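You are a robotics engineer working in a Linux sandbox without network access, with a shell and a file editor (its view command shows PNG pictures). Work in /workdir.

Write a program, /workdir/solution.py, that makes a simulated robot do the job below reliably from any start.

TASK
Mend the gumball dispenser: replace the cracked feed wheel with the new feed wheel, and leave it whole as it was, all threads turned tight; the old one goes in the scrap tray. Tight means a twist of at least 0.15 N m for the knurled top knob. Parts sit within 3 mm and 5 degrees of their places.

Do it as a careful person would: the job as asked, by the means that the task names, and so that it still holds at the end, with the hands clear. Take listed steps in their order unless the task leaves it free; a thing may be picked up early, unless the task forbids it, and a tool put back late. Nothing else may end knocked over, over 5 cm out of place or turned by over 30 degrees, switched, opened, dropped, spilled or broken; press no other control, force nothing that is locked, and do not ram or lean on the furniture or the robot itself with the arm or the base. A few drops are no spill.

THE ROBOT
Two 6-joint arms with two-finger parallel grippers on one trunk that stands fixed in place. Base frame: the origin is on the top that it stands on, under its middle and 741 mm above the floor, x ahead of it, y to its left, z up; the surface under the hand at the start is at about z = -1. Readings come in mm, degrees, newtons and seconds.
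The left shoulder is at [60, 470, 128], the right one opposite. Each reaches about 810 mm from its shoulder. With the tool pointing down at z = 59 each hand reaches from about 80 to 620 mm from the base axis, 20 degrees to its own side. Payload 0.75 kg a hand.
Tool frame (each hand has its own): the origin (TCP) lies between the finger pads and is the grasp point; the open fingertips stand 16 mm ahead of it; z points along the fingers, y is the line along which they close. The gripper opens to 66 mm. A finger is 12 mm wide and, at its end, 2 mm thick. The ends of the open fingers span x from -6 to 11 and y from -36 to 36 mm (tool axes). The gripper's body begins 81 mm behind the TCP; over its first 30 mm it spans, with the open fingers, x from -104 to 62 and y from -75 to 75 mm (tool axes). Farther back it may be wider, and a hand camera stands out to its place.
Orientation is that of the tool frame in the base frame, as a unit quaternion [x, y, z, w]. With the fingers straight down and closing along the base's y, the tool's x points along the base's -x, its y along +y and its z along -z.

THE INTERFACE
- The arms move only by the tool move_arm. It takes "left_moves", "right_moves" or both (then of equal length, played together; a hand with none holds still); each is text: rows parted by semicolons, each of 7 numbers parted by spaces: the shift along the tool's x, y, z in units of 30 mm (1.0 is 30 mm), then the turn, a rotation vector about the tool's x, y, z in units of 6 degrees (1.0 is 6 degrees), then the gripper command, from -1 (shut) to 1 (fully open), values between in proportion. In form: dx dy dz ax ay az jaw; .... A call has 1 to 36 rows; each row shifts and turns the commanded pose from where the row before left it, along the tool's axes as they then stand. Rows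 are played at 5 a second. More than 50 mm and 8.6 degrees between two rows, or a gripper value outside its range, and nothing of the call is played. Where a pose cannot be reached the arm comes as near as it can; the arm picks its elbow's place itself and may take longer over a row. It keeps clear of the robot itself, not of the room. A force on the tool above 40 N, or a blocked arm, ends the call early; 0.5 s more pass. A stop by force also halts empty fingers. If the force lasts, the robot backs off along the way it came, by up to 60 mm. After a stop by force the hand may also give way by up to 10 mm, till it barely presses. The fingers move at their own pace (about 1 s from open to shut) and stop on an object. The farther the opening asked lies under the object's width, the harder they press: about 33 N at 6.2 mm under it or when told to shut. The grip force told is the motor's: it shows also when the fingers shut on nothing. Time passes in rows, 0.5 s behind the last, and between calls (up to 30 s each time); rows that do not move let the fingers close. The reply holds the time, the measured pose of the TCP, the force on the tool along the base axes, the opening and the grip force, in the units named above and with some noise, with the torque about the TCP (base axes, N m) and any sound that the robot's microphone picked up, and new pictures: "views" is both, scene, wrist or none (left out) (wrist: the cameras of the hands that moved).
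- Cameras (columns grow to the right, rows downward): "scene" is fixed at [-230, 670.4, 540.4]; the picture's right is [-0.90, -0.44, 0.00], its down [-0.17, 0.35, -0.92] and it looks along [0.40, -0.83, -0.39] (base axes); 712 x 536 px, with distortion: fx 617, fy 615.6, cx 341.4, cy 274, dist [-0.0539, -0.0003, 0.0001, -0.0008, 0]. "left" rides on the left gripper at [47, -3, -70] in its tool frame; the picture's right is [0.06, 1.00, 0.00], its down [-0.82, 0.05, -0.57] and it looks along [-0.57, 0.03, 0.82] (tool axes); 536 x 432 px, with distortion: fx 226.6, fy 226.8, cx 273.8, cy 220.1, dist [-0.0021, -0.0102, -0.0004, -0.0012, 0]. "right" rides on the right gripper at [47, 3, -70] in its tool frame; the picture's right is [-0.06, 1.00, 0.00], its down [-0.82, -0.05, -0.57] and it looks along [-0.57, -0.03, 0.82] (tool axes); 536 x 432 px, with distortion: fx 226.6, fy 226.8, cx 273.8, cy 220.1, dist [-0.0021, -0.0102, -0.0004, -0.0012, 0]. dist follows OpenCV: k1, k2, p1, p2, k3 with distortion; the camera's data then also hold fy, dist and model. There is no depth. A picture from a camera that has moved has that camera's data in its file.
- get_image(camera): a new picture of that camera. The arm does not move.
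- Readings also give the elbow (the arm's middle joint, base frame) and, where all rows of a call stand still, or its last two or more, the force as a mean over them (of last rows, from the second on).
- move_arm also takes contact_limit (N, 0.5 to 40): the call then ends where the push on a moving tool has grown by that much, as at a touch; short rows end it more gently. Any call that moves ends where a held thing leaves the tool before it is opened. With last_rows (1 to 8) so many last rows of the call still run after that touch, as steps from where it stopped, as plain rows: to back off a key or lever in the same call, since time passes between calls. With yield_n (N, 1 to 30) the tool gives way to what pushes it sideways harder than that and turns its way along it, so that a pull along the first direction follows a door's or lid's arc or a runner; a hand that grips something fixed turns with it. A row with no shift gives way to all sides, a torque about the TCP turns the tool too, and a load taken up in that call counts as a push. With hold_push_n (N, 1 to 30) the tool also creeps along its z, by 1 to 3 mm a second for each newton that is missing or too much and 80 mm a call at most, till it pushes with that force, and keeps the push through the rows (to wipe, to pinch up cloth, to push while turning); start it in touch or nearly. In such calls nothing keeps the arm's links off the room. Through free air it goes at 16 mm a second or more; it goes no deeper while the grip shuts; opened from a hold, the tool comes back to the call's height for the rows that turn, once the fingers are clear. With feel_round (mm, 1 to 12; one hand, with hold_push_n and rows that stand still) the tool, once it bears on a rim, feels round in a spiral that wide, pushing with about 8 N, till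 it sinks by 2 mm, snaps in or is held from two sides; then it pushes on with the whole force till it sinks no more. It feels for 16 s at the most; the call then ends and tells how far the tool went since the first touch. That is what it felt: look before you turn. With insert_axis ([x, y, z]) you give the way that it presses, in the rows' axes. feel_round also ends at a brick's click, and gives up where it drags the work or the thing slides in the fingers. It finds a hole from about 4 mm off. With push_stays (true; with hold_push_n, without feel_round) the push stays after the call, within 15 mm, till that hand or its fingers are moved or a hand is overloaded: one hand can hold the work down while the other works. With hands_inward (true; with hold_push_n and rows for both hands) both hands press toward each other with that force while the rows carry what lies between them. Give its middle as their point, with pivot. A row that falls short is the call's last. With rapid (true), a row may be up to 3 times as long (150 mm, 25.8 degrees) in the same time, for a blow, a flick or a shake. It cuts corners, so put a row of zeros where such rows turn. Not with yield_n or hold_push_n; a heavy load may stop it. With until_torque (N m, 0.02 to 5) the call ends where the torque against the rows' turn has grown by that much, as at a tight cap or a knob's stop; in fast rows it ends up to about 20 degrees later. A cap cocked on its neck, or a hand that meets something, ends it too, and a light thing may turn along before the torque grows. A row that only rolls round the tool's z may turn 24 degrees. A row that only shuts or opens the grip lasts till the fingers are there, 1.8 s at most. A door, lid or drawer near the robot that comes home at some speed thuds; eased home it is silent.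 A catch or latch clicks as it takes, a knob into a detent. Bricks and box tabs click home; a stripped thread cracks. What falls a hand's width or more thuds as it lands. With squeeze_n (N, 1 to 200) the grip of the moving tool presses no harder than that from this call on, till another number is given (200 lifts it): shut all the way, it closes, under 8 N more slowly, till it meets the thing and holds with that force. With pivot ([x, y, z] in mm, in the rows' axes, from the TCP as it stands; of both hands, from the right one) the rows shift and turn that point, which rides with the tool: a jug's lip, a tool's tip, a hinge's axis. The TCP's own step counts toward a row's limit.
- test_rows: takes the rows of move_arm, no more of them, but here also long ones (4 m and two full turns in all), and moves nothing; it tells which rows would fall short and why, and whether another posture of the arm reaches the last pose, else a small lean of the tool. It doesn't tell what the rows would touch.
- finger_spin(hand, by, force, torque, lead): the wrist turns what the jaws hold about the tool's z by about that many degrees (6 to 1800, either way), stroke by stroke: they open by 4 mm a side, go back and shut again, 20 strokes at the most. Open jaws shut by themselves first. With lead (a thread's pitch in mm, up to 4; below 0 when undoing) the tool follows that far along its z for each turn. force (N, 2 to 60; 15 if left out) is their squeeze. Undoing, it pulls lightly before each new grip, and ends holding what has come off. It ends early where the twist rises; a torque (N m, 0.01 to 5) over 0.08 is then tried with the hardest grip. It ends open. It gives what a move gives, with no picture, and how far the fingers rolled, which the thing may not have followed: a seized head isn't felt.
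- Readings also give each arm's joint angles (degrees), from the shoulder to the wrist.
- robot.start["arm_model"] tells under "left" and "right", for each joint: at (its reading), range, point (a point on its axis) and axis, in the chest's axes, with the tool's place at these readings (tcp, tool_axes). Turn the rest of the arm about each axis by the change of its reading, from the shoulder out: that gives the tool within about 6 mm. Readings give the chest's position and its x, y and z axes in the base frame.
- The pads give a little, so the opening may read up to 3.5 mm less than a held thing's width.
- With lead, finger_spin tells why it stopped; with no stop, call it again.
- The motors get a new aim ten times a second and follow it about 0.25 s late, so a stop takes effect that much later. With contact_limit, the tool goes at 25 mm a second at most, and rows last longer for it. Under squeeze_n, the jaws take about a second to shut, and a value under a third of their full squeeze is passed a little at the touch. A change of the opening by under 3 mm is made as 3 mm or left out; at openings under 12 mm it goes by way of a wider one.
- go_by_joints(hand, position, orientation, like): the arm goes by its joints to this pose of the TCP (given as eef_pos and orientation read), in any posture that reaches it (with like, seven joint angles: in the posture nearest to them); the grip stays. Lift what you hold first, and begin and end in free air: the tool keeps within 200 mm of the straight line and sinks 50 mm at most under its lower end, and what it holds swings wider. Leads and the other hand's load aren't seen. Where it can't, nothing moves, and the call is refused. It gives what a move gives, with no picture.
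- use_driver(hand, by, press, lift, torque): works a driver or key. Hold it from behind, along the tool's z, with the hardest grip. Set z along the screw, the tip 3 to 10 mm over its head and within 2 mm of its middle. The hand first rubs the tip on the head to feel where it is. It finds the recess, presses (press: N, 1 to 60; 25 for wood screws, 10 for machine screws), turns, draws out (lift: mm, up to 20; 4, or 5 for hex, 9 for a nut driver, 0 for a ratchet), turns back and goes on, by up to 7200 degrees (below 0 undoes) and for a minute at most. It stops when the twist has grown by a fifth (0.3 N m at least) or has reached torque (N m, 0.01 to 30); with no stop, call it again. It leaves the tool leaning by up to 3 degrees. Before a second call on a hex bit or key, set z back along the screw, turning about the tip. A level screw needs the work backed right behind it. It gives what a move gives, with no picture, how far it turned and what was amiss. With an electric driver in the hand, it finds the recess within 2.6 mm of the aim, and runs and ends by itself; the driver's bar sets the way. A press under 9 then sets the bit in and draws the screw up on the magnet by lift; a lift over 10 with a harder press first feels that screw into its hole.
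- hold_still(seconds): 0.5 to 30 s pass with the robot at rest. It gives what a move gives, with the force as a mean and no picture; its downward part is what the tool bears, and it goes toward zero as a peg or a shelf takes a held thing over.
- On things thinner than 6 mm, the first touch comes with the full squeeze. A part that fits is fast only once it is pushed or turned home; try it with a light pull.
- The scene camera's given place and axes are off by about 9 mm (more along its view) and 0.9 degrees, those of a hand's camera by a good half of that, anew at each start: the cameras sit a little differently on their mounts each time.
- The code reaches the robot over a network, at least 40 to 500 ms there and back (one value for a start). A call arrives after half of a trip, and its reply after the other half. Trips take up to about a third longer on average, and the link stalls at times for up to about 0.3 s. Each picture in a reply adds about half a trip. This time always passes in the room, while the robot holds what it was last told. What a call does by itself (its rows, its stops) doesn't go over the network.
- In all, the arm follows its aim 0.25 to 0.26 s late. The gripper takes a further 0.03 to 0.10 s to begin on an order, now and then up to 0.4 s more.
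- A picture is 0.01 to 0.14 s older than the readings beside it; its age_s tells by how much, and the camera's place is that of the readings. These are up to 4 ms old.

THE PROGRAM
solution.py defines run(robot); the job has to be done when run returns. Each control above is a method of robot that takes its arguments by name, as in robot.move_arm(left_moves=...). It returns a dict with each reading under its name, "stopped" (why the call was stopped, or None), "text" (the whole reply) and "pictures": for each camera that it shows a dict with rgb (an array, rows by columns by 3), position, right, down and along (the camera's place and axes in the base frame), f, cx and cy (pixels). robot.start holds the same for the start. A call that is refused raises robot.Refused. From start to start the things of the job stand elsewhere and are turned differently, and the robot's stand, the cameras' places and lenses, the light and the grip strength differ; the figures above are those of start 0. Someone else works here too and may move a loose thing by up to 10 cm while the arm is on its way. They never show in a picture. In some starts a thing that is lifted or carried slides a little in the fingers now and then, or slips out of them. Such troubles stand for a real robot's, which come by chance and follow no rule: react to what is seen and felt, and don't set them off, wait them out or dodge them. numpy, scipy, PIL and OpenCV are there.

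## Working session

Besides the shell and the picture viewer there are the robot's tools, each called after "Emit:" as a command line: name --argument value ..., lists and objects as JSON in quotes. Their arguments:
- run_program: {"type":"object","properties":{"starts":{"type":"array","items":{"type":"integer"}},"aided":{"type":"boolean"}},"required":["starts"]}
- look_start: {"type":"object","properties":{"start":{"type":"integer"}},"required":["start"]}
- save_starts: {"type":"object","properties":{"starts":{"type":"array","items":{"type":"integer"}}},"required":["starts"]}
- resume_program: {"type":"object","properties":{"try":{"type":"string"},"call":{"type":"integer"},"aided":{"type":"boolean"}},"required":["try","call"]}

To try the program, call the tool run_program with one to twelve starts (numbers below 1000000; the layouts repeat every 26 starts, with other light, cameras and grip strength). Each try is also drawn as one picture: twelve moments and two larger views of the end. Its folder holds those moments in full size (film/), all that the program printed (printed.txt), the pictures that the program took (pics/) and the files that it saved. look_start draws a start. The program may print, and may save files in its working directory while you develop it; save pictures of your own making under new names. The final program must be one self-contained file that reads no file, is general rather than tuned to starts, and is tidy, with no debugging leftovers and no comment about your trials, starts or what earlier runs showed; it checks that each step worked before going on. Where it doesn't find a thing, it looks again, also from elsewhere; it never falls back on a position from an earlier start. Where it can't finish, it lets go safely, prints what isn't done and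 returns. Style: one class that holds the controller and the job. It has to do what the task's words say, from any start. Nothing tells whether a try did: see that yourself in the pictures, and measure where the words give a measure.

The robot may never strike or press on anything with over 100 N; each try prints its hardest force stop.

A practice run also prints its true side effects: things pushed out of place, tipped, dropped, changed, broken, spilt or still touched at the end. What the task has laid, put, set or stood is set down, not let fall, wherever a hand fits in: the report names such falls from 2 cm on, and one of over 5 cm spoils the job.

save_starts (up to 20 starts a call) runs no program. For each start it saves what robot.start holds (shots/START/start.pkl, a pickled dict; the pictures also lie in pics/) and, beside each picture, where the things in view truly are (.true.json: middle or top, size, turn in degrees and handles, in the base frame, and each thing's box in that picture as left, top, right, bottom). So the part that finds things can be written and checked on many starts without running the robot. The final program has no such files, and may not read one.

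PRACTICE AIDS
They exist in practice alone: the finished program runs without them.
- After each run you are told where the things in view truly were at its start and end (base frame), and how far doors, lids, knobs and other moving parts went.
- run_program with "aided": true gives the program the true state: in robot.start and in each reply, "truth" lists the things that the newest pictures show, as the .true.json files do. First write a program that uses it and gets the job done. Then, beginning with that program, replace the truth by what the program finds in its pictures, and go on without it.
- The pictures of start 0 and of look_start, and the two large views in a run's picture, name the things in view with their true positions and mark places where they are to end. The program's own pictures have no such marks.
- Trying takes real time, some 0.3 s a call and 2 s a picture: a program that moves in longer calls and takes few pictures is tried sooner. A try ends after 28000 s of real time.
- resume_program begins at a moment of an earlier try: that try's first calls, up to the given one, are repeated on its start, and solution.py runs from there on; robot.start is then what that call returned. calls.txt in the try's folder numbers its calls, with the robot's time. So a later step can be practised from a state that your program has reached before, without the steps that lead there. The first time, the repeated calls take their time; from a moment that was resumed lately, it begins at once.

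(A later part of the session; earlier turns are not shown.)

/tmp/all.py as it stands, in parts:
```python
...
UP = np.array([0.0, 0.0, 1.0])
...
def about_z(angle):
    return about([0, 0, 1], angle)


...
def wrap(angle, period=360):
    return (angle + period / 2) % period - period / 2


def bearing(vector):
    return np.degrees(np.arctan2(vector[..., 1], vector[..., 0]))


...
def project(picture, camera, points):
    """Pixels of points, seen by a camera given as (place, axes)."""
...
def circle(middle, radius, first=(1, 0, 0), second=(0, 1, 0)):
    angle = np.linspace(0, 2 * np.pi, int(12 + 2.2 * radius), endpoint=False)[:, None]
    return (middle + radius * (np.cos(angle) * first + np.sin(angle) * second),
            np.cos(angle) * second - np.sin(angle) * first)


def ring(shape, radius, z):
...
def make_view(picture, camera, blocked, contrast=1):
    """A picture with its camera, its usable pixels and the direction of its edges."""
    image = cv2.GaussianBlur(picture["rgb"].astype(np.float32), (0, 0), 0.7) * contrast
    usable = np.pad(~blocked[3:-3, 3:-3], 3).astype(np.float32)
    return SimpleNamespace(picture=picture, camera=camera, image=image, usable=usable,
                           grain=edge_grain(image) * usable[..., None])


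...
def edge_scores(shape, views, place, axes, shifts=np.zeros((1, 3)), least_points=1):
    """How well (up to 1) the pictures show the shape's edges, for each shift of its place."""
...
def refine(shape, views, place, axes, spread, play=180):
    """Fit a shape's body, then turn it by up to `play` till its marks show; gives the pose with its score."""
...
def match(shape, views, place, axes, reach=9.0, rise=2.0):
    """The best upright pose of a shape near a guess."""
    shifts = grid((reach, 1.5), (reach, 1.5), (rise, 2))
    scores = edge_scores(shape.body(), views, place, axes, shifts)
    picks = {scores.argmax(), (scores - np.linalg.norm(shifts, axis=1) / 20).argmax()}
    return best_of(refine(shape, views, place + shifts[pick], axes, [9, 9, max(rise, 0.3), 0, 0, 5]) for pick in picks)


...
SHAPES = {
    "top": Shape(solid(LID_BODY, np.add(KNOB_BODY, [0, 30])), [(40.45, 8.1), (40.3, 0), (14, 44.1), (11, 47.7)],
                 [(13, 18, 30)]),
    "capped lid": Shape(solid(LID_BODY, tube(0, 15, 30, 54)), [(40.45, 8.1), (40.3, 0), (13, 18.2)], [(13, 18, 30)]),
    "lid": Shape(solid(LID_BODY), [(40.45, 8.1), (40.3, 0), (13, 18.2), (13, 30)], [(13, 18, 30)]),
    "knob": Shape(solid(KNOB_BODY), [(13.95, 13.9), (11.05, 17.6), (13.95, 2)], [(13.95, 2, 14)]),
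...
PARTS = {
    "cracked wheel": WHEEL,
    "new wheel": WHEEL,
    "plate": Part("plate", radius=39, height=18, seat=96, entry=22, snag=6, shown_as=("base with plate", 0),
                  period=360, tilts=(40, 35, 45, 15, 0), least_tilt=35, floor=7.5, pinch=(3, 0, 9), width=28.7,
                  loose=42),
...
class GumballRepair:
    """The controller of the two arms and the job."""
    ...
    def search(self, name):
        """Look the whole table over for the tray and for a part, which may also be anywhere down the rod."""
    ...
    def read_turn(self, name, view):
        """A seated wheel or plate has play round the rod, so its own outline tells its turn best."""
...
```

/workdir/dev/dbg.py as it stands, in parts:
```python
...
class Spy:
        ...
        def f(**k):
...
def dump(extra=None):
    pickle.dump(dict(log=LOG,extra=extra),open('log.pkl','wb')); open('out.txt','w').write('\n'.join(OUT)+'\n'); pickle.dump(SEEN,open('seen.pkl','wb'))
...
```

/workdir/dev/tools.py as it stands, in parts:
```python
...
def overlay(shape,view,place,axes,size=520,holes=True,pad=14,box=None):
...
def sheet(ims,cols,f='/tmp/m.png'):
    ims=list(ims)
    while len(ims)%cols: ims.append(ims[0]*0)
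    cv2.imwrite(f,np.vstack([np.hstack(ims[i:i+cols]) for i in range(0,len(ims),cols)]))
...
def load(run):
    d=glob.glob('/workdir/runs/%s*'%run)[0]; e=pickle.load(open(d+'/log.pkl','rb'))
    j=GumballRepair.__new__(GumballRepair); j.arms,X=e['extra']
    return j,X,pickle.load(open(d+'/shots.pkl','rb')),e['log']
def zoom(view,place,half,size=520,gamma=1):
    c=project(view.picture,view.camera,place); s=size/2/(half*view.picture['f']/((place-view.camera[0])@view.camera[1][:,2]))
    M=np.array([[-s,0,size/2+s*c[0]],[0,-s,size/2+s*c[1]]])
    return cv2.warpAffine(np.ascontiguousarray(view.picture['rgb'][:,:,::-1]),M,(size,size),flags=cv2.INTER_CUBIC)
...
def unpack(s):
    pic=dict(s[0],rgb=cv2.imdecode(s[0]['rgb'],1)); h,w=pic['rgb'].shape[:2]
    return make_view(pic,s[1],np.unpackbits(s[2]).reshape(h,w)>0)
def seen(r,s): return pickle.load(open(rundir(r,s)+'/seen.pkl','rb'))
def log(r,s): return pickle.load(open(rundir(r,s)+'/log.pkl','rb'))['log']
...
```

View /tmp/m.png

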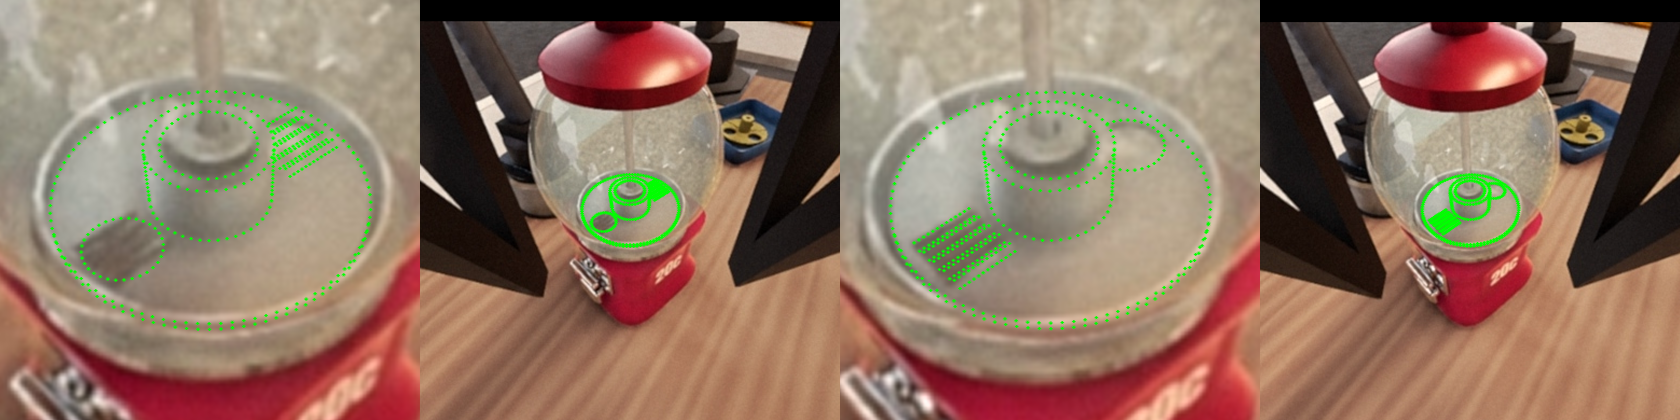

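```bash
cd /workdir && cat dev/tools.py; cat dev/dbg.py
```

```text
import pickle,time,glob,sys
_t=''.join(open(f).read() for f in sorted(glob.glob('/workdir/src/[1-8]*.py'))); open('/tmp/all.py','w').write(_t); exec(compile(_t,'/tmp/all.py','exec'))
np.set_printoptions(precision=2, suppress=True, linewidth=170)
def overlay(shape,view,place,axes,size=520,holes=True,pad=14,box=None):
    _,px,_=seen_edges(shape,view,place,axes); ok=sample(view.usable,px)>.5
    ins=(px>0).all(1)&(px<[536,432]).all(1); q=px[ins] if ins.any() else px
    if box is not None: q=project(view.picture,view.camera,place+np.array(box,float)@axes.T)
    c=(q.min(0)+q.max(0))/2; s=size/((q.max(0)-q.min(0)).max()+2*pad)
    M=np.array([[-s,0,size/2+s*c[0]],[0,-s,size/2+s*c[1]]])
    im=cv2.warpAffine(np.ascontiguousarray(view.picture['rgb'][:,:,::-1]),M,(size,size),flags=cv2.INTER_CUBIC)
    for p,o in zip(px@M[:,:2].T+M[:,2],ok): cv2.circle(im,tuple((p*16).astype(int)),16,(0,255,0) if o else (255,0,255),-1,cv2.LINE_AA,4)
    return im
def sheet(ims,cols,f='/tmp/m.png'):
    ims=list(ims)
    while len(ims)%cols: ims.append(ims[0]*0)
    cv2.imwrite(f,np.vstack([np.hstack(ims[i:i+cols]) for i in range(0,len(ims),cols)]))
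def fit_ring(views,place,axes,r,z,shape=None,reaches=(4,3,2,2,1.5,1.5)):
    """free r,z of one ring with the axis fixed"""
    x=np.array([r,z],float)
    for reach in reaches:
        A=[];b=[]
        for v in views:
            pl,ax=getattr(v,'part',(place,axes))
            sh=SimpleNamespace(section=shape.section if shape else np.zeros((1200,320),bool),rings=[(r,z)],walls=(),holes=(),ball=None)
            pts,_,n=seen_edges(sh,v,pl,ax)
            if not len(pts): continue
            f=lambda x: project(v.picture,v.camera,pl+np.c_[pts[:,:2]*x[0]/r,np.full(len(pts),x[1])]@ax.T)
            o,w=edge_offsets(v,f(x),n,reach); w=w/(1+(o/(.5*reach))**2)
            A.append(slopes(lambda x:(f(x)*n).sum(1),x)[1]*w[:,None]); b.append(o*w)
        x+=np.linalg.lstsq(np.vstack(A),np.concatenate(b),rcond=None)[0]
    return x
def rz_map(views,place,axes,r0,r1,z0,z1,sc=8,facing=None):
    """edge evidence of coaxial rings as a picture of (r,z)"""
    r,z=np.meshgrid(np.arange(r0,r1,.25),np.arange(z1,z0,-.25)); tot=0;cnt=0
    for v in views:
        pl,ax=getattr(v,'part',(place,axes))
        a0=bearing((v.camera[0]-pl)@ax)
        for a in (np.arange(0,360,10) if facing is None else a0+np.arange(-facing,facing+1,8)):
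            P=pl+(r[...,None]*heading(a)+z[...,None]*UP)@ax.T; px=project(v.picture,v.camera,P); t=unit(project(v.picture,v.camera,P+.1*ax@heading(a+90))-px+1e-9)
            g=sample(v.grain,px); tot=tot-g[...,0]*(t[...,0]**2-t[...,1]**2)-g[...,1]*2*t[...,0]*t[...,1]; cnt=cnt+sample(v.usable,px)
    m=tot/np.maximum(cnt,1); im=cv2.cvtColor(cv2.resize((np.clip(m/m.max(),0,1)**2*255).astype(np.uint8),None,fx=sc/4,fy=sc/4),cv2.COLOR_GRAY2BGR)
    for k in range(int(np.ceil(r0/10))*10,int(r1),10): x=int((k-r0+.125)*sc); im[::4,x]=(0,0,255); cv2.putText(im,str(k),(x+2,12),0,.4,(0,255,255))
    for k in range(int(np.ceil((z0+1)/10))*10,int(z1),10): y=int((z1-k+.125)*sc); im[y,::4]=(0,0,255); cv2.putText(im,str(k),(0,y-2),0,.4,(0,255,255))
    return im
def load(run):
    d=glob.glob('/workdir/runs/%s*'%run)[0]; e=pickle.load(open(d+'/log.pkl','rb'))
    j=GumballRepair.__new__(GumballRepair); j.arms,X=e['extra']
    return j,X,pickle.load(open(d+'/shots.pkl','rb')),e['log']
def zoom(view,place,half,size=520,gamma=1):
    c=project(view.picture,view.camera,place); s=size/2/(half*view.picture['f']/((place-view.camera[0])@view.camera[1][:,2]))
    M=np.array([[-s,0,size/2+s*c[0]],[0,-s,size/2+s*c[1]]])
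    return cv2.warpAffine(np.ascontiguousarray(view.picture['rgb'][:,:,::-1]),M,(size,size),flags=cv2.INTER_CUBIC)
def fit_params(make,x0,groups,reaches=(4,3,2,2,1.5,1.5),prior=1.5):
    """groups: [views,place,axes,spread]; make(x)->shape (same point count needs small steps)"""
    x=np.array(x0,float)
    for reach in reaches:
        A=[];b=[]; n=len(x); m=n+6*len(groups)
        for gi,g in enumerate(groups):
            for v in g[0]:
                sh=make(x); eye=(v.camera[0]-g[1])@g[2]; pts,px,nr=seen_edges(sh,v,g[1],g[2]); o,w=edge_offsets(v,px,nr,reach); w=w/(1+(o/(.5*reach))**2)
                J=np.zeros((len(pts),m))
                from scipy.spatial import cKDTree
                for k in range(n):
                    s2=make(x+1e-3*np.eye(n)[k]); s2.section=s2.section&False; p2=outline(s2,eye)[0]; d,i=cKDTree(p2).query(pts)
                    J[:,k]=((project(v.picture,v.camera,g[1]+p2[i]@g[2].T)-px)*nr).sum(1)/1e-3*(d<.01)
                J[:,n+6*gi:n+6*gi+6]=slopes(lambda c:(project(v.picture,v.camera,g[1]+c[:3]+pts@(turn(c[3:])@g[2]).T)*nr).sum(1),np.zeros(6))[1]
                A.append(J*w[:,None]); b.append(o*w)
        sp=np.r_[np.full(n,prior),np.maximum(np.concatenate([g[3] for g in groups]),1e-4)]
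        A.append(np.diag(1/sp)); b.append(np.r_[(x0-x)/prior,np.zeros(m-n)])
        d=np.linalg.lstsq(np.vstack(A),np.concatenate(b),rcond=None)[0]; x+=d[:n]
        for gi,g in enumerate(groups): c=d[n+6*gi:][:6]; g[1]=g[1]+c[:3]; g[2]=turn(c[3:])@g[2]
    return x
box=lambda r0,r1,z0,z1:[(r0,z0),(r1,z0),(r1,z1),(r0,z1)]
def cached(n):
    j=GumballRepair.__new__(GumballRepair); j.arms,shots,T=pickle.load(open('/workdir/cache/%s.pkl'%n,'rb'))
    return j,{h:[j.view_of(h,s) for s in shots[h]] for h in HANDS},T
CACHED=sorted(int(f.split('/')[-1][:-4]) for f in glob.glob('/workdir/cache/*.pkl'))
def rundir(r,s=None): return sorted(glob.glob('/workdir/runs/%03d_*'%int(r) if s is None else '/workdir/runs/%03d_start%s'%(int(r),s)))[0]
def unpack(s):
    pic=dict(s[0],rgb=cv2.imdecode(s[0]['rgb'],1)); h,w=pic['rgb'].shape[:2]
    return make_view(pic,s[1],np.unpackbits(s[2]).reshape(h,w)>0)
def seen(r,s): return pickle.load(open(rundir(r,s)+'/seen.pkl','rb'))
def log(r,s): return pickle.load(open(rundir(r,s)+'/log.pkl','rb'))['log']
def job_at(r,s,key,call,gauge=None,name=None):
    j=GumballRepair.__new__(GumballRepair); vars(j).update(pickle.load(open(rundir(r,s)+'/state_%s.pkl'%key,'rb'))); n,k,d=log(r,s)[call]; j.reading=d
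    h='left' if 'left_moves' in k else 'right'
    for x in HANDS: j.arms[x].goal=d['arms'][x]['goal']
    if gauge is not None:
        _,V,p,R=seen(r,s)[gauge]; P,A=j.pose(h); j.held=SimpleNamespace(name=name,place=(p-P)@A,axes=A.T@R); j.pic=unpack(V[0]).picture
    return j,h
def shots_of(r,s,a=0,b=9999):
    L=log(r,s); out={}
    for h in HANDS:
        F=sorted(glob.glob(rundir(r,s)+'/pics/*_%s.png'%h),key=lambda f:int(f.split('/')[-1].split('_')[0]))[1:]
        C=[(i,d) for i,(n,k,d) in enumerate(L) if h in d['pictures']]; assert len(F)==len(C),(len(F),len(C))
        out[h]=[SimpleNamespace(call=i,picture=dict(d['pictures'][h],rgb=cv2.imread(f)[:,:,::-1].copy()),q=read_joints(d,h),width=d[h+'_width']) for f,(i,d) in zip(F,C) if a<=i<b]
    return out


# ---- debug wrapper (dev only)
import pickle, sys, traceback, copy, time as _time
np.set_printoptions(precision=1, suppress=True, linewidth=170)
LOG=[]; OUT=[]; TRUTH={}; DEPTH=[0]; NPIC=[0]; SEEN=[]; JOB=[]
def fmt(x):
    if isinstance(x,(float,np.floating)): return '%.2f'%x
    if isinstance(x,np.ndarray) and x.shape==(3,3): return 'R(y%.0f l%.1f)'%(bearing(x[:,1])-90,min(lean(x),180-lean(x)))
    if isinstance(x,SimpleNamespace): return 'v%s'%getattr(x,'n','') if hasattr(x,'picture') else '{'+' '.join(k+':'+fmt(v) for k,v in vars(x).items())+'}'
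    if isinstance(x,(list,tuple)): return '('+' '.join(map(fmt,x))+')'
    return str(x)
def say(*a): OUT.append('[%d] '%len(LOG)+'.'*DEPTH[0]+' '.join(map(fmt,a)))
def take_truth(rep):
    for t in rep.get('truth') or []:
        if 'centre' in t: TRUTH[t['name']]=t
class Spy:
    def __init__(s,r): s.r=r; s.start=r.start; s.Refused=r.Refused; take_truth(r.start)
    def __getattr__(s,n):
        def f(**k):
            try: rep=getattr(s.r,n)(**k)
            except s.Refused as e: say('   !! refused',n,str(e)); raise
            take_truth(rep)
            d=dict(rep); d['pictures']={c:{a:b for a,b in p.items() if a!='rgb'} for c,p in (rep.get('pictures') or {}).items()}
            if JOB: d['arms']={h:dict(aim=a.aim,goal=a.goal.copy(),bias=a.bias.copy(),way=a.way.copy(),cal=a.calibration.copy(),shift=a.shift.copy()) for h,a in JOB[0].arms.items()}
            d['stack']=[fr.name for fr in traceback.extract_stack() if fr.name not in ('w','f')][-6:]
            LOG.append((n,k,d))
            t=[l for l in rep['text'].split('\n') if not l.startswith(('time','left_','right_','chest','taken','stops so')) and 'allow a turn' not in l]
            if t or rep['stopped']: say('   !!',n,t,rep['stopped'])
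            return rep
        return f
def dump(extra=None):
    pickle.dump(dict(log=LOG,extra=extra),open('log.pkl','wb')); open('out.txt','w').write('\n'.join(OUT)+'\n'); pickle.dump(SEEN,open('seen.pkl','wb'))
def st(j,h,tag,p=None):
    r=j.reading; say(tag,'t',r['time'],j.pose(h)[0]-(0 if p is None else p),'roll',j.joints(h)[5],'lag',j.arms[h].goal[5]-j.joints(h)[5],'F',r[h+'_wrist_force'],'T',r[h+'_torque'],'w',r[h+'_width'],r[h+'_grasp_force'])
def short(k): return k.split()[0 if 'wheel' in k else -1]
def tr(*n):
    if TRUTH: say('   truth',*[(short(k),np.array(TRUTH[k]['centre']),int(TRUTH[k]['yaw']),TRUTH[k]['tilt']) for k in TRUTH if short(k) in n])
def small(v):
    if not hasattr(v,'small'): v.small=(dict(v.picture,rgb=cv2.imencode('.jpg',v.picture['rgb'],[1,97])[1]),v.camera,np.packbits(v.usable<.5))
    return v.small
def hook(name,before=None,after=None):
    f=getattr(GumballRepair,name,None)
    if f is None: return
    def w(j,*a,**k):
        if before: before(j,*a,**k)
        n=len(LOG); DEPTH[0]+=1
        try: r=f(j,*a,**k)
        except Mishap as e:
            if not hasattr(e,'told'): e.told=1; say('XX',name,repr(e))
            raise
        finally: DEPTH[0]-=1
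        if after: after(j,r,len(LOG)-n,*a,**k)
        return r
    setattr(GumballRepair,name,w)
def save_state(j,key):
    d={k:(v.astype(np.int16) if k.endswith('_gap') and v is not None else v) for k,v in vars(j).items() if k not in ('robot','reading')}
    pickle.dump(d,open('state_%s.pkl'%key,'wb')); say('=== STATE',key,'t',j.reading['time'])
_match=match
def match(shape,views,place,axes,*a,**k):
    r=_match(shape,views,place,axes,*a,**k); nm=[n for n,s in SHAPES.items() if s.section is shape.section][0]
    if len(views)<9: SEEN.append((nm,[small(v) for v in views],r.place,r.axes)); say('match#%d'%(len(SEEN)-1),nm,len(views),'d',r.place-place,'yaw',wrap(bearing(r.axes[:,0])-bearing(axes[:,0]),shape.period or 360),'s',r.score)
    return r
LAST={}
def _looked(j,r,n,*a,**k): LAST['view']=r
def _gauged(j,r,n,h,*a,**k):
    H=j.held; p,R=j.pose(h); nm=PARTS[H.name].shape; pose=p+R@H.place,R@H.axes; SEEN.append((nm,[small(LAST['view'])],*pose))
    say('gauge#%d'%(len(SEEN)-1),H.place,'d',H.place-LAST['held'].place,turn_vector(H.axes@LAST['held'].axes.T),'lean',lean(pose[1]),'s',edge_scores(SHAPES[nm],[LAST['view']],*pose)[0],'w',j.reading[h+'_width'])
hook('look',after=_looked)
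hook('gauge',lambda j,*a,**k:LAST.update(held=copy.deepcopy(j.held)),_gauged)
hook('bring',lambda j,n,t:save_state(j,n.split()[0]+'_'+t),lambda j,r,c,n,t:tr('base',n.split()[0]))
hook('unscrew',lambda j:save_state(j,'unscrew'),lambda j,r,c:tr('base','knob','lid'))
hook('tighten',lambda j:save_state(j,'tighten'),lambda j,r,c:tr('base','knob','lid'))
hook('take_stock',after=lambda j,r,n:say('stock',*[(k,j.things[k].place) for k in ('base','new wheel','tray')]))
hook('plan',after=lambda j,r,n,*a:say('plan',r))
hook('settle',after=lambda j,r,n,h,p,R,**k:(n>5 or not r) and say('settle',r,n,j.pose(h)[0]-p))
def _lowered(j,r,n,h,p,R,*a,**k):
    A=j.arms[h]; E=np.array([forward(h,read_joints(d,h)+A.calibration[:6])[0]-forward(h,d['arms'][h]['goal'])[0] for _,_,d in LOG[len(LOG)-n:]])
    say('lower',r,n,'side',np.hypot(*E[:-2,:2].T).max() if n>2 else 0,'lag',E[:-3,2].max() if n>3 else 0,E[-4:,2],'F',[round(d[h+'_wrist_force'][2]) for _,_,d in LOG[-5:]],'end',j.pose(h)[0]-p)
hook('lower',after=_lowered)
hook('play',lambda j,paths,*a,**k:LAST.update(paths=paths))
def _travelled(j,r,n,h,*a):
    g=j.clearance(h,LAST['paths'][h])
    if g.min()<12: say('travel gaps',g[0],g.min(),g[-1],len(g))
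hook('travel',after=_travelled)
for _n in ('close_in','take','put_on','put_down','locate','look_round','grip_knob','let_go'): hook(_n)
def _wound(j,r,n,h,*a):
    if n>1 or r: say('wind',r,j.free_thread,' '.join('%d'%round(100*d[h+'_torque'][2]) for _,k,d in LOG[len(LOG)-n:]),'z',j.pose(h)[0][2]-j.table,'F',j.reading[h+'_wrist_force'][2],*[int(v['yaw']) for k,v in TRUTH.items() if short(k) in('base','knob')])
hook('wind',after=_wound)
hook('leave_knob',after=lambda j,r,n,h:say('gap',r))
hook('read_turn',after=lambda j,r,n,name,v:say('skew',name,wrap(j.things[name].yaw-j.home_yaw(name),PARTS[name].period)))
hook('search',lambda j,n:say('SEARCH',n),lambda j,r,c,n:(say('found',j.things[n],j.stack),tr('base',n.split()[0])))
hook('get_clear',lambda j,n:(say('CLEAR',n),tr('base',n.split()[0])))
def begin(robot):
    j=GumballRepair(Spy(robot)); JOB.append(j)
    if STATE:
        vars(j).update(STATE)
        for h in HANDS: j.anchor(h)
    return j
```

```bash
cd /workdir && cat > dev/t30.py <<'EOF'
exec(open('/workdir/dev/tools.py').read())
import re,os
D=[]
for d in sorted(glob.glob('/workdir/runs/0[2-9]*')):
    if not os.path.exists(d+'/seen.pkl'): continue
    r,s=d.split('/')[-1].split('_start'); L=log(r,s); o=open(d+'/out.txt').read(); S=None; T={}
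    for i,(n,k,e) in enumerate(L):
        T.update({t['name']:t for t in e.get('truth') or [] if 'centre' in t})
        if 'look_in' in e.get('stack',()) and 'snap' in e['stack'] and T:
            m=re.search(r'\[%d\] \.*match#(\d+) plate'%(i+1),o)
            if m:
                S=S or seen(r,s); nm,V,p,R=S[int(m[1])]
                dd=re.search(r'match#%s plate 1 d \[([^\]]*)\] yaw (\S+)'%m[1],o)
                D.append((r+'/'+s,V[0],p-np.array(dd[1].split(),float),bearing(R[:,0])-float(dd[2]),wrap(T['brush plate']['yaw']-T['red machine base']['yaw'])))
pickle.dump(D,open('/tmp/lookin.pkl','wb')); print(len(D))
sheet([zoom(unpack(v),p+4*UP,48,280) for _,v,p,_,_ in D[:30]],6)
EOF
python3 dev/t30.py
```

```text
28
```

View /tmp/m.png

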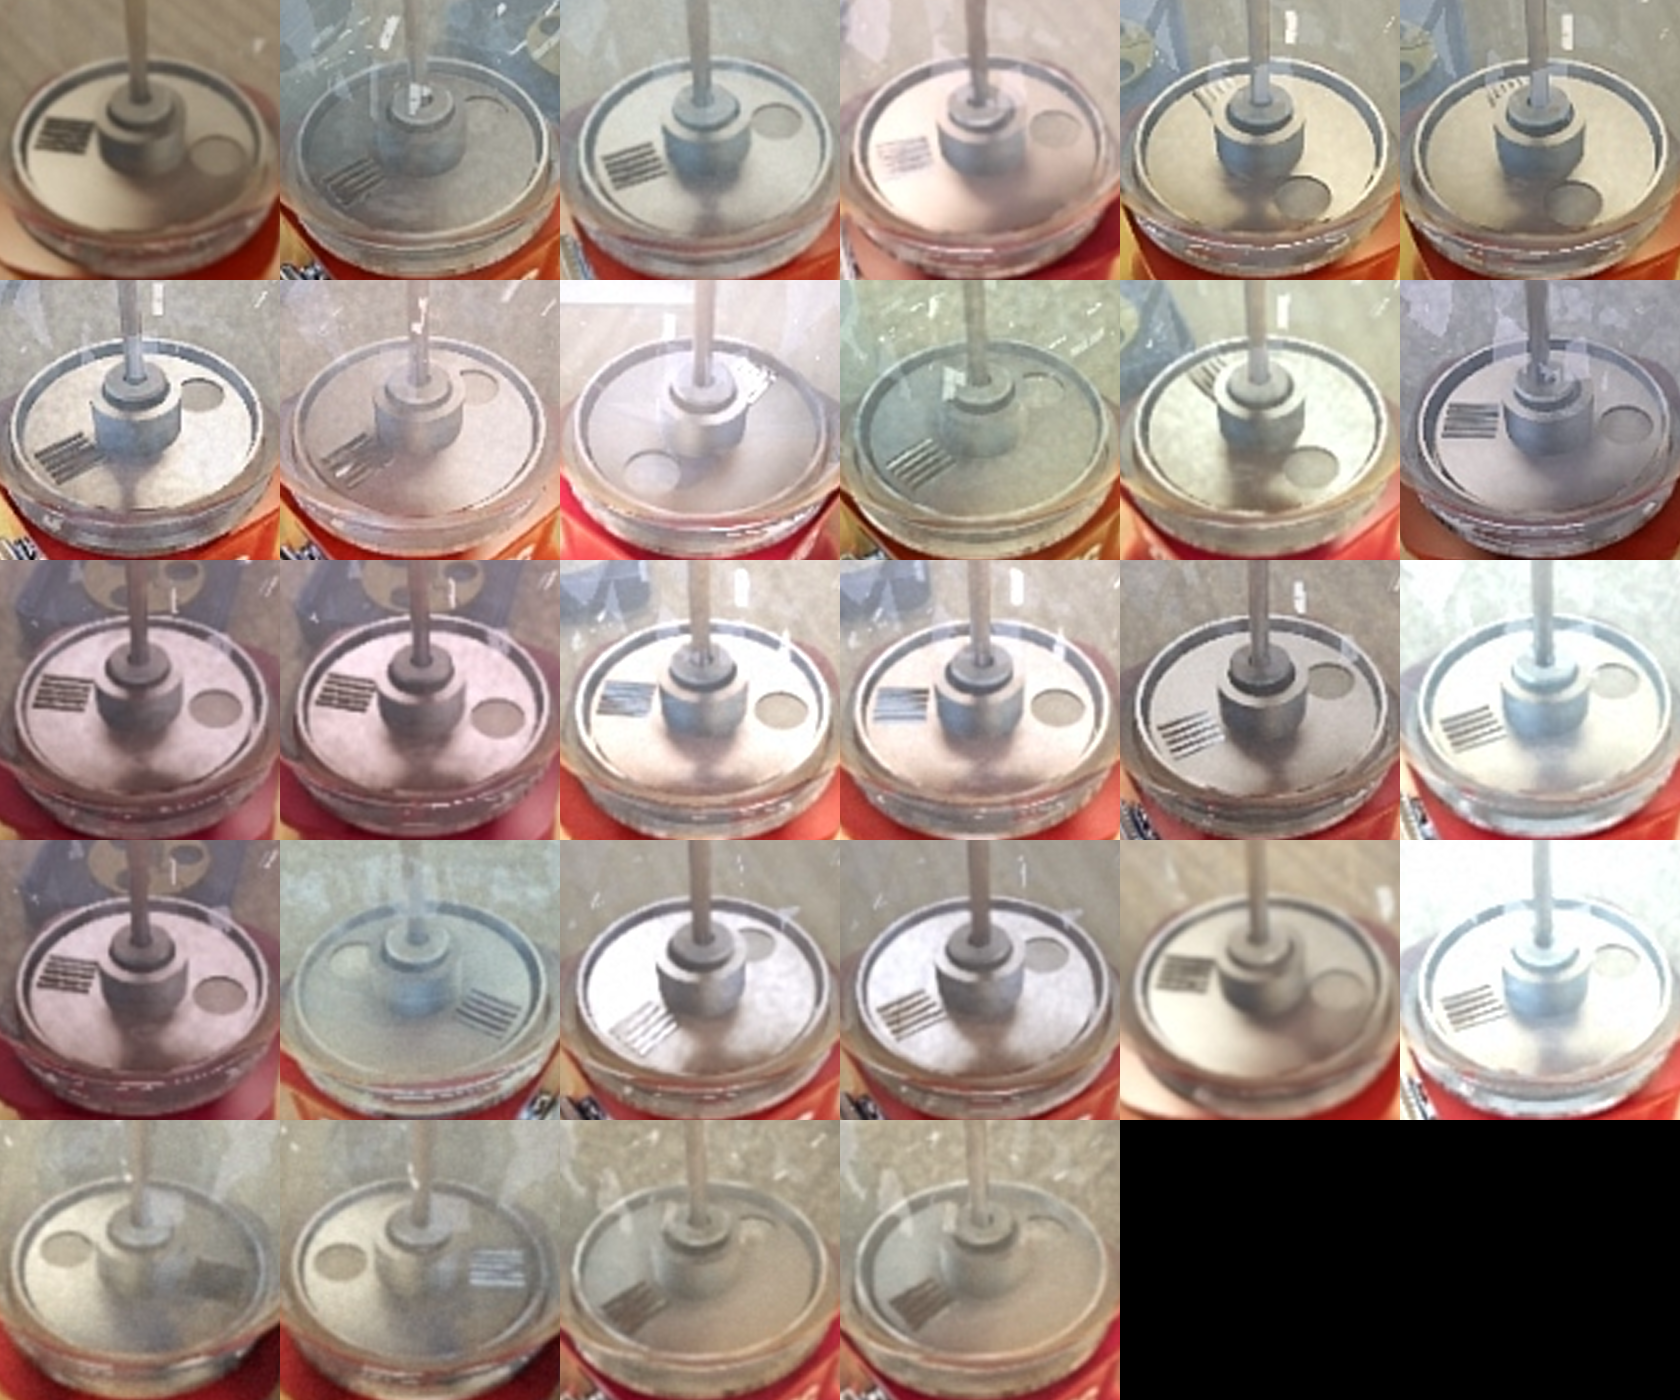

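```bash
cd /workdir && cat > dev/t31.py <<'EOF'
exec(open('/workdir/dev/tools.py').read())
D=pickle.load(open('/tmp/lookin.pkl','rb'))
def un(s,c):
    pic=dict(s[0],rgb=cv2.imdecode(s[0]['rgb'],1)); h,w=pic['rgb'].shape[:2]
    return make_view(pic,s[1],np.unpackbits(s[2]).reshape(h,w)>0,c)
E=[]
for nm,v,p,yaw,true in D:
    out=[];e=[]
    for c in (1,2,3):
        j=GumballRepair.__new__(GumballRepair); j.things={'plate':SimpleNamespace(place=p,yaw=yaw),'base':SimpleNamespace(yaw=yaw)}
        V=un(v,c); j.read_turn('plate',V); f=match(SHAPES['plate'],[V],p,about_z(yaw))
        e.append(wrap(j.things['plate'].yaw-j.things['base'].yaw-true)); out.append('%+6.1f(%.2f)'%(e[-1],f.score))
    print(nm,'%+d'%true,*out); E.append(e)
E=np.clip(E,-5,5); print(np.sqrt((E**2).mean(0)))
EOF
python3 dev/t31.py
```

```text
026/15 -2   +4.4(0.51)   +3.3(0.56)   +3.0(0.58)
026/16 +0   -0.4(0.34)   -0.9(0.42)   -1.0(0.44)
026/17 +0   +0.3(0.50)   +0.1(0.54)   -0.1(0.55)
026/18 -1   -0.9(0.45)   -1.0(0.50)   -1.0(0.52)
026/19 +7   -2.3(0.57)   -1.8(0.60)   -1.7(0.61)
026/19 +0   -1.4(0.51)   -1.4(0.55)   -1.5(0.56)
026/20 +2   -0.4(0.55)   -0.3(0.58)   -0.3(0.59)
026/21 +2   -0.3(0.50)   -0.4(0.54)   -0.4(0.56)
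026/22 +0   -1.3(0.41)   -1.1(0.44)   -1.0(0.45)
026/23 +0   +1.9(0.46)   +1.6(0.53)   +1.6(0.55)
026/24 -2   -0.5(0.52)   -0.7(0.54)   -0.8(0.54)
026/25 +0   +4.8(0.44)   +4.4(0.48)   +3.9(0.49)
028/104 +5   +0.5(0.48)   +0.3(0.49)   +0.1(0.49)
028/104 -1   +1.5(0.54)   +1.3(0.56)   +1.2(0.57)
028/321 -4   +0.2(0.51)   +0.2(0.54)   +0.3(0.55)
028/321 +2   -1.0(0.58)   -0.9(0.61)   -0.9(0.62)
028/393 +0   -0.3(0.58)   -0.7(0.61)   -1.0(0.62)
028/433 +1   -0.6(0.51)   -0.7(0.55)   -0.7(0.56)
030/104 +0   +1.4(0.57)   +1.0(0.60)   +1.0(0.61)
030/161 +1   -2.1(0.46)   -1.7(0.55)   -1.6(0.58)
030/216 +14   -0.8(0.53)   -0.8(0.56)   -0.9(0.57)
030/216 -1   -1.1(0.61)   -1.1(0.64)   -1.0(0.65)
030/300 +0   +2.4(0.50)   +2.3(0.54)   +2.2(0.55)
030/433 +0   -0.8(0.50)   -0.2(0.54)   +1.4(0.55)
031/245 -14   -1.7(0.38)   -2.0(0.43)   -2.0(0.44)
031/245 +1   -1.1(0.46)   -1.3(0.52)   -1.5(0.54)
032/517 +0 +177.8(0.32) +177.5(0.38) +177.6(0.39)
032/517 +0   +1.3(0.33)   +0.9(0.38)   +1.0(0.39)
[1.95 1.77 1.73]
```

```bash
cd /workdir && cat > dev/t32.py <<'EOF'
exec(open('/workdir/dev/tools.py').read())
D=pickle.load(open('/tmp/lookin.pkl','rb')); a=[];b=[]
for k in (0,11,22,19):
    nm,v,p,yaw,true=D[k]
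    j=GumballRepair.__new__(GumballRepair); j.things={'plate':SimpleNamespace(place=p,yaw=yaw),'base':SimpleNamespace(yaw=yaw)}
    V=unpack(v); j.read_turn('plate',V); f=match(SHAPES['plate'],[V],p,about_z(yaw))
    print(nm,true,wrap(j.things['plate'].yaw-yaw),wrap(j.things['base'].yaw-yaw),f.place-p)
    a.append(overlay(replace(SHAPES['plate'],bars=()),V,f.place,f.axes,420)); b.append(overlay(SHAPES['housing'],V,f.place-96*UP,about_z(j.things['base'].yaw),420))
sheet(a+b,4)
EOF
python3 dev/t32.py
```

```text
026/15 -2.0 -1.0615846872063628 -3.4531150908906056 [-0.29 -0.95  0.46]
026/25 0.0 0.6166786623290079 -4.173167946695315 [ 2.59 -1.43  0.62]
030/300 0.0 1.6144557196437006 -0.8343288190112332 [ 0.37 -0.35  0.95]
030/161 1.0 -1.9645960994131428 -0.8864794244663585 [-2.15  0.9   1.25]
```

View /tmp/m.png

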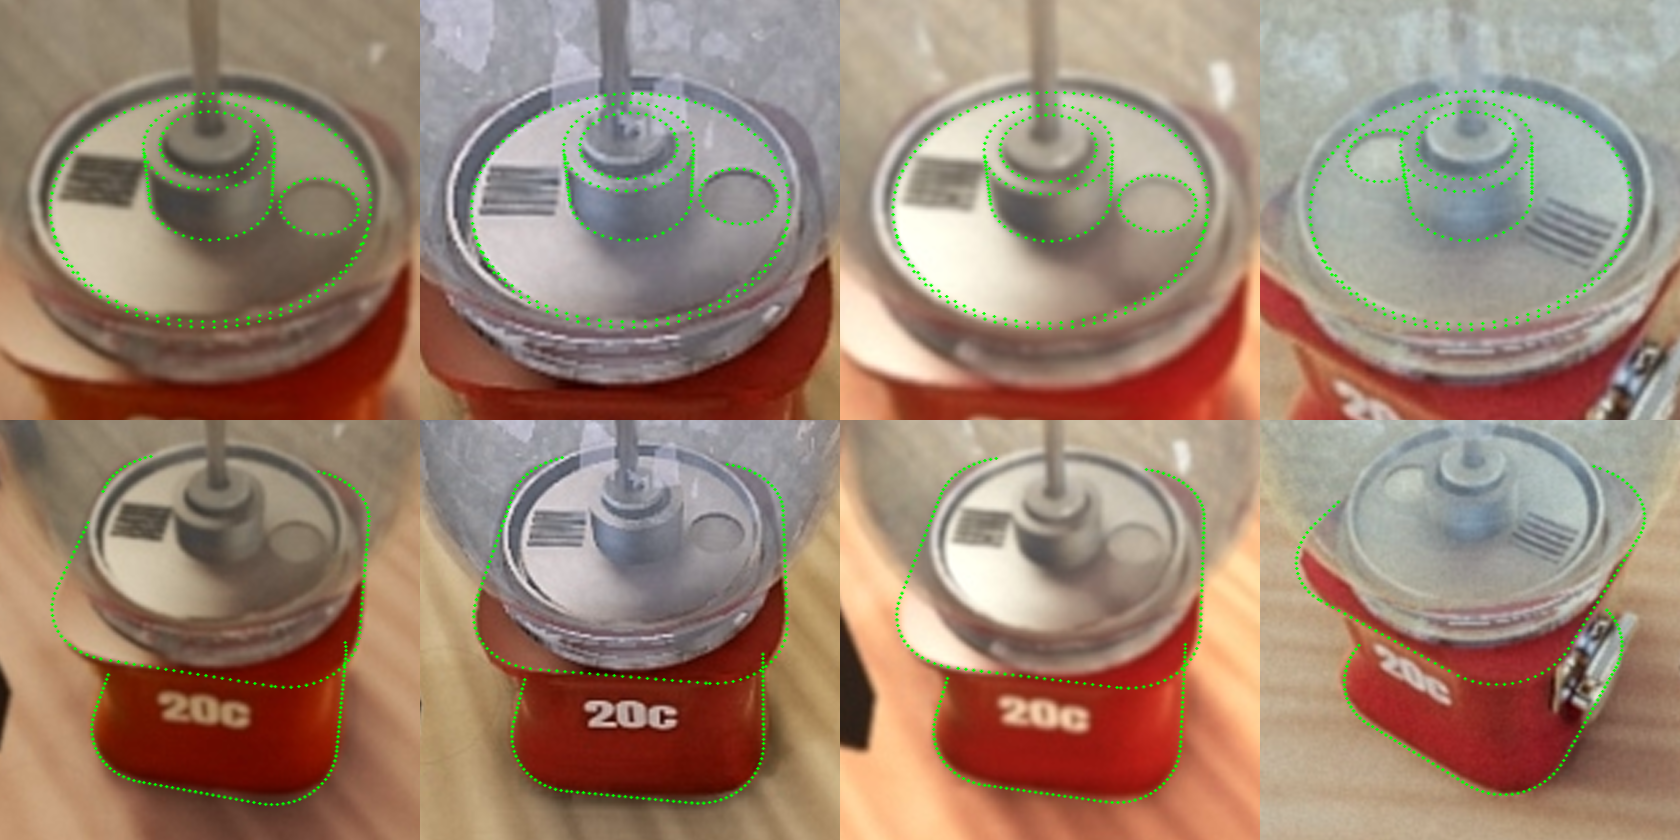

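```bash
cd /workdir && cat > dev/t33.py <<'EOF'
exec(open('/workdir/dev/tools.py').read())
D=pickle.load(open('/tmp/lookin.pkl','rb'))
g=np.arange(-65,65,.2); X,Y=np.meshgrid(g,g); ims=[]
P=[]
for nm,v,p,yaw,true in D[:-2]:
    V=unpack(v); f=match(SHAPES['base with plate'],[V],p-96*UP,about_z(yaw)); f2=match(SHAPES['plate'],[V],p,about_z(yaw))
    P.append((V,f.place,f2.axes@about_z(-true)))
for z,r in ((88,24.7),(1,29.5)):
    tot=0;cnt=0
    for V,pl,ax in P:
        px=project(V.picture,V.camera,pl+np.dstack([X,Y,X*0+z])@ax.T).astype(np.float32)
        e=np.linalg.norm(cv2.remap(V.grain.astype(np.float32),px,None,1),axis=2)
        eye=(V.camera[0]-pl)@ax; w=(X*eye[0]+Y*eye[1])/np.hypot(X,Y)/np.hypot(*eye[:2])>(-.2 if z>50 else .5)
        tot=tot+e**3*w; cnt=cnt+w
    m=tot/(cnt+1); im=cv2.cvtColor((m/m.max()*255).astype(np.uint8),cv2.COLOR_GRAY2BGR)
    for q in ring(SHAPES['housing'],r,z)[0]: cv2.circle(im,tuple(((q[:2]+65)*5).astype(int)),1,(0,0,255),-1)
    ims.append(im)
sheet(ims,2)
EOF
python3 dev/t33.py
```

```text
(no output)
```

View /tmp/m.png

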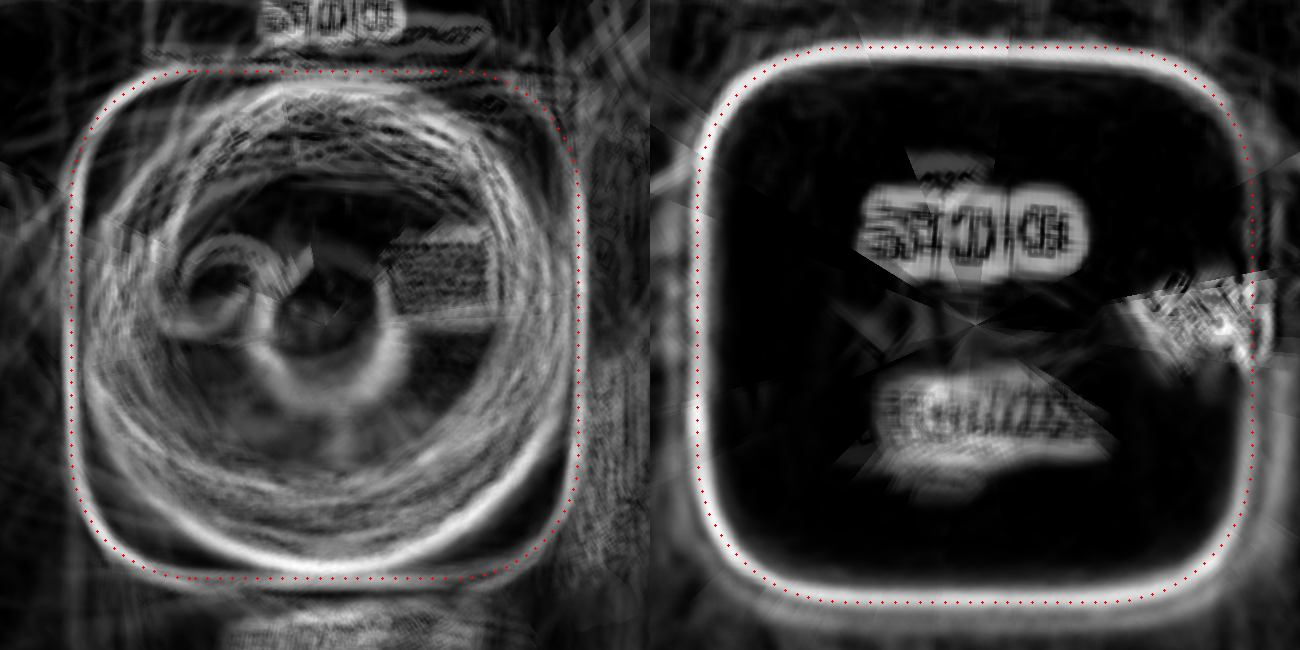

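```bash
cd /workdir && cat > dev/t34.py <<'EOF'
exec(open('/workdir/dev/tools.py').read())
import re,os
D=[]
for d in sorted(glob.glob('/workdir/runs/0[2-9]*')):
    if not os.path.exists(d+'/seen.pkl'): continue
    r,s=d.split('/')[-1].split('_start'); L=log(r,s); o=open(d+'/out.txt').read(); S=None; T={}
    for i,(n,k,e) in enumerate(L):
        T.update({t['name']:t for t in e.get('truth') or [] if 'centre' in t})
        if 'let_go' in e.get('stack',()) and 'snap' in e['stack'] and T:
            m=re.search(r'\[%d\] \.*match#(\d+) base with (\w+)'%(i+1),o)
            if m and 'red machine base' in T:
                S=S or seen(r,s); nm,V,p,R=S[int(m[1])]; name='plate' if m[2]=='plate' else 'new wheel'
                D.append((r+'/'+s,name,V[0],p+PARTS[name].seat*UP,bearing(R[:,0]),wrap(T['brush plate' if name=='plate' else 'new feed wheel']['yaw']-T['red machine base']['yaw'],PARTS[name].period),T['red machine base']['yaw']-90))
D+=[(nm,'glass',v,p,yaw,true,yaw) for nm,v,p,yaw,true in pickle.load(open('/tmp/lookin.pkl','rb'))]
out=[]
for nm,kind,v,p,yaw,true,by in D:
    name='plate' if kind=='glass' else kind
    f=match(SHAPES[PARTS[name].shape],[unpack(v)],p,about_z(yaw))
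    out.append((nm,kind,v,f.place-PARTS[name].seat*UP,by+wrap(bearing(f.axes[:,0])-true-by,30),by))
pickle.dump(out,open('/tmp/housing.pkl','wb')); print(len(out))
EOF
python3 dev/t34.py; cat > dev/t35.py <<'EOF'
exec(open('/workdir/dev/tools.py').read())
from multiprocessing import Pool
D=[(nm,k,unpack(v),p,y,by) for nm,k,v,p,y,by in pickle.load(open('/tmp/housing.pkl','rb'))]
H=SHAPES['housing']; K=np.array([d[1] for d in D])
VAR={'now':(H,[2,2,1,0,0,5]),'loose':(H,[4,4,3,0,0,5]),'tilt':(H,[2,2,1,1,1,5]),
'foot':(replace(H,rings=H.rings[1:]),[2,2,1,0,0,5]),'top':(replace(H,rings=H.rings[:1]),[2,2,1,0,0,5]),
'foot2':(replace(H,rings=H.rings+H.rings[1:]),[2,2,1,0,0,5]),
'a':(replace(H,rings=[(25.2,88),(28.7,1)]),[2,2,1,0,0,5]),
'b':(replace(H,rings=[(28.2,88),(32,1)],sides=(23,23)),[2,2,1,0,0,5]),
'c':(replace(H,rings=[(31.5,88),(35.3,1)],sides=(20,20)),[2,2,1,0,0,5]),
'd':(replace(H,rings=[(27.7,88),(32.5,1)],sides=(23,23)),[2,2,1,0,0,5]),
'tight':(H,[.1,.1,.1,0,0,5])}
def ev(k):
    sh,sp=VAR[k]; E=[]
    for nm,kind,V,p,y,by in D:
        guess=max(about_z(by+np.arange(-14,15,2)),key=lambda a:edge_scores(sh,[V],p,a))
        f=refine(sh,[V],p,guess,sp); E.append((wrap(bearing(f.axes[:,0])-y),wrap(bearing(f.axes[:,0])-by),f.score))
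    E=np.array(E)
    return k+' '+' | '.join('%s m%+.1f sd%.1f max%.1f (abs sd %.1f) s%.2f'%(c,E[K==c,0].mean(),E[K==c,0].std(),abs(E[K==c,0]).max(),E[K==c,1].std(),E[K==c,2].min()) for c in ('new wheel','plate','glass'))
print(os.cpu_count() if (os:=__import__('os')) else 0)
with Pool(4) as P: print('\n'.join(P.map(ev,VAR)))
EOF
OMP_NUM_THREADS=1 python3 dev/t35.py
```

```text
129
2
now new wheel m-0.1 sd0.5 max1.2 (abs sd 0.6) s0.54 | plate m-0.0 sd1.2 max3.1 (abs sd 0.9) s0.56 | glass m+0.0 sd1.8 max4.8 (abs sd 1.4) s0.49
loose new wheel m-0.1 sd0.5 max1.2 (abs sd 0.6) s0.54 | plate m-0.0 sd1.2 max3.4 (abs sd 0.9) s0.55 | glass m+0.0 sd1.7 max4.5 (abs sd 1.4) s0.51
tilt new wheel m-0.1 sd0.5 max1.2 (abs sd 0.6) s0.56 | plate m+0.0 sd1.2 max3.1 (abs sd 0.9) s0.58 | glass m-0.3 sd1.7 max5.0 (abs sd 1.4) s0.51
foot new wheel m-0.9 sd7.0 max16.2 (abs sd 6.9) s0.05 | plate m+0.2 sd6.7 max17.5 (abs sd 6.6) s0.02 | glass m-0.2 sd2.0 max7.7 (abs sd 1.7) s0.62
top new wheel m-0.1 sd0.6 max2.0 (abs sd 0.8) s0.53 | plate m-0.0 sd1.1 max3.1 (abs sd 0.8) s0.63 | glass m+0.0 sd1.8 max4.8 (abs sd 1.8) s0.35
foot2 new wheel m-0.0 sd0.5 max1.3 (abs sd 0.6) s0.53 | plate m-0.0 sd1.4 max4.2 (abs sd 1.0) s0.51 | glass m-0.2 sd1.8 max4.7 (abs sd 1.3) s0.54
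a new wheel m+0.0 sd0.9 max2.4 (abs sd 1.0) s0.48 | plate m+0.1 sd1.7 max4.9 (abs sd 1.6) s0.53 | glass m-0.3 sd1.6 max4.1 (abs sd 1.4) s0.48
b new wheel m-0.1 sd1.1 max3.2 (abs sd 1.3) s0.53 | plate m+0.2 sd1.4 max3.9 (abs sd 1.1) s0.55 | glass m-0.5 sd1.9 max5.7 (abs sd 1.6) s0.47
c new wheel m+0.1 sd1.3 max4.3 (abs sd 1.3) s0.47 | plate m+0.3 sd1.6 max4.6 (abs sd 1.5) s0.44 | glass m-0.9 sd2.1 max6.6 (abs sd 1.6) s0.45
d new wheel m-0.0 sd0.6 max1.8 (abs sd 0.8) s0.56 | plate m+0.1 sd1.1 max3.5 (abs sd 0.8) s0.57 | glass m-0.4 sd1.9 max5.5 (abs sd 1.5) s0.50
tight new wheel m-0.0 sd0.8 max1.9 (abs sd 0.9) s0.52 | plate m+0.2 sd1.8 max4.3 (abs sd 1.5) s0.36 | glass m+0.1 sd2.1 max4.7 (abs sd 1.8) s0.40
```

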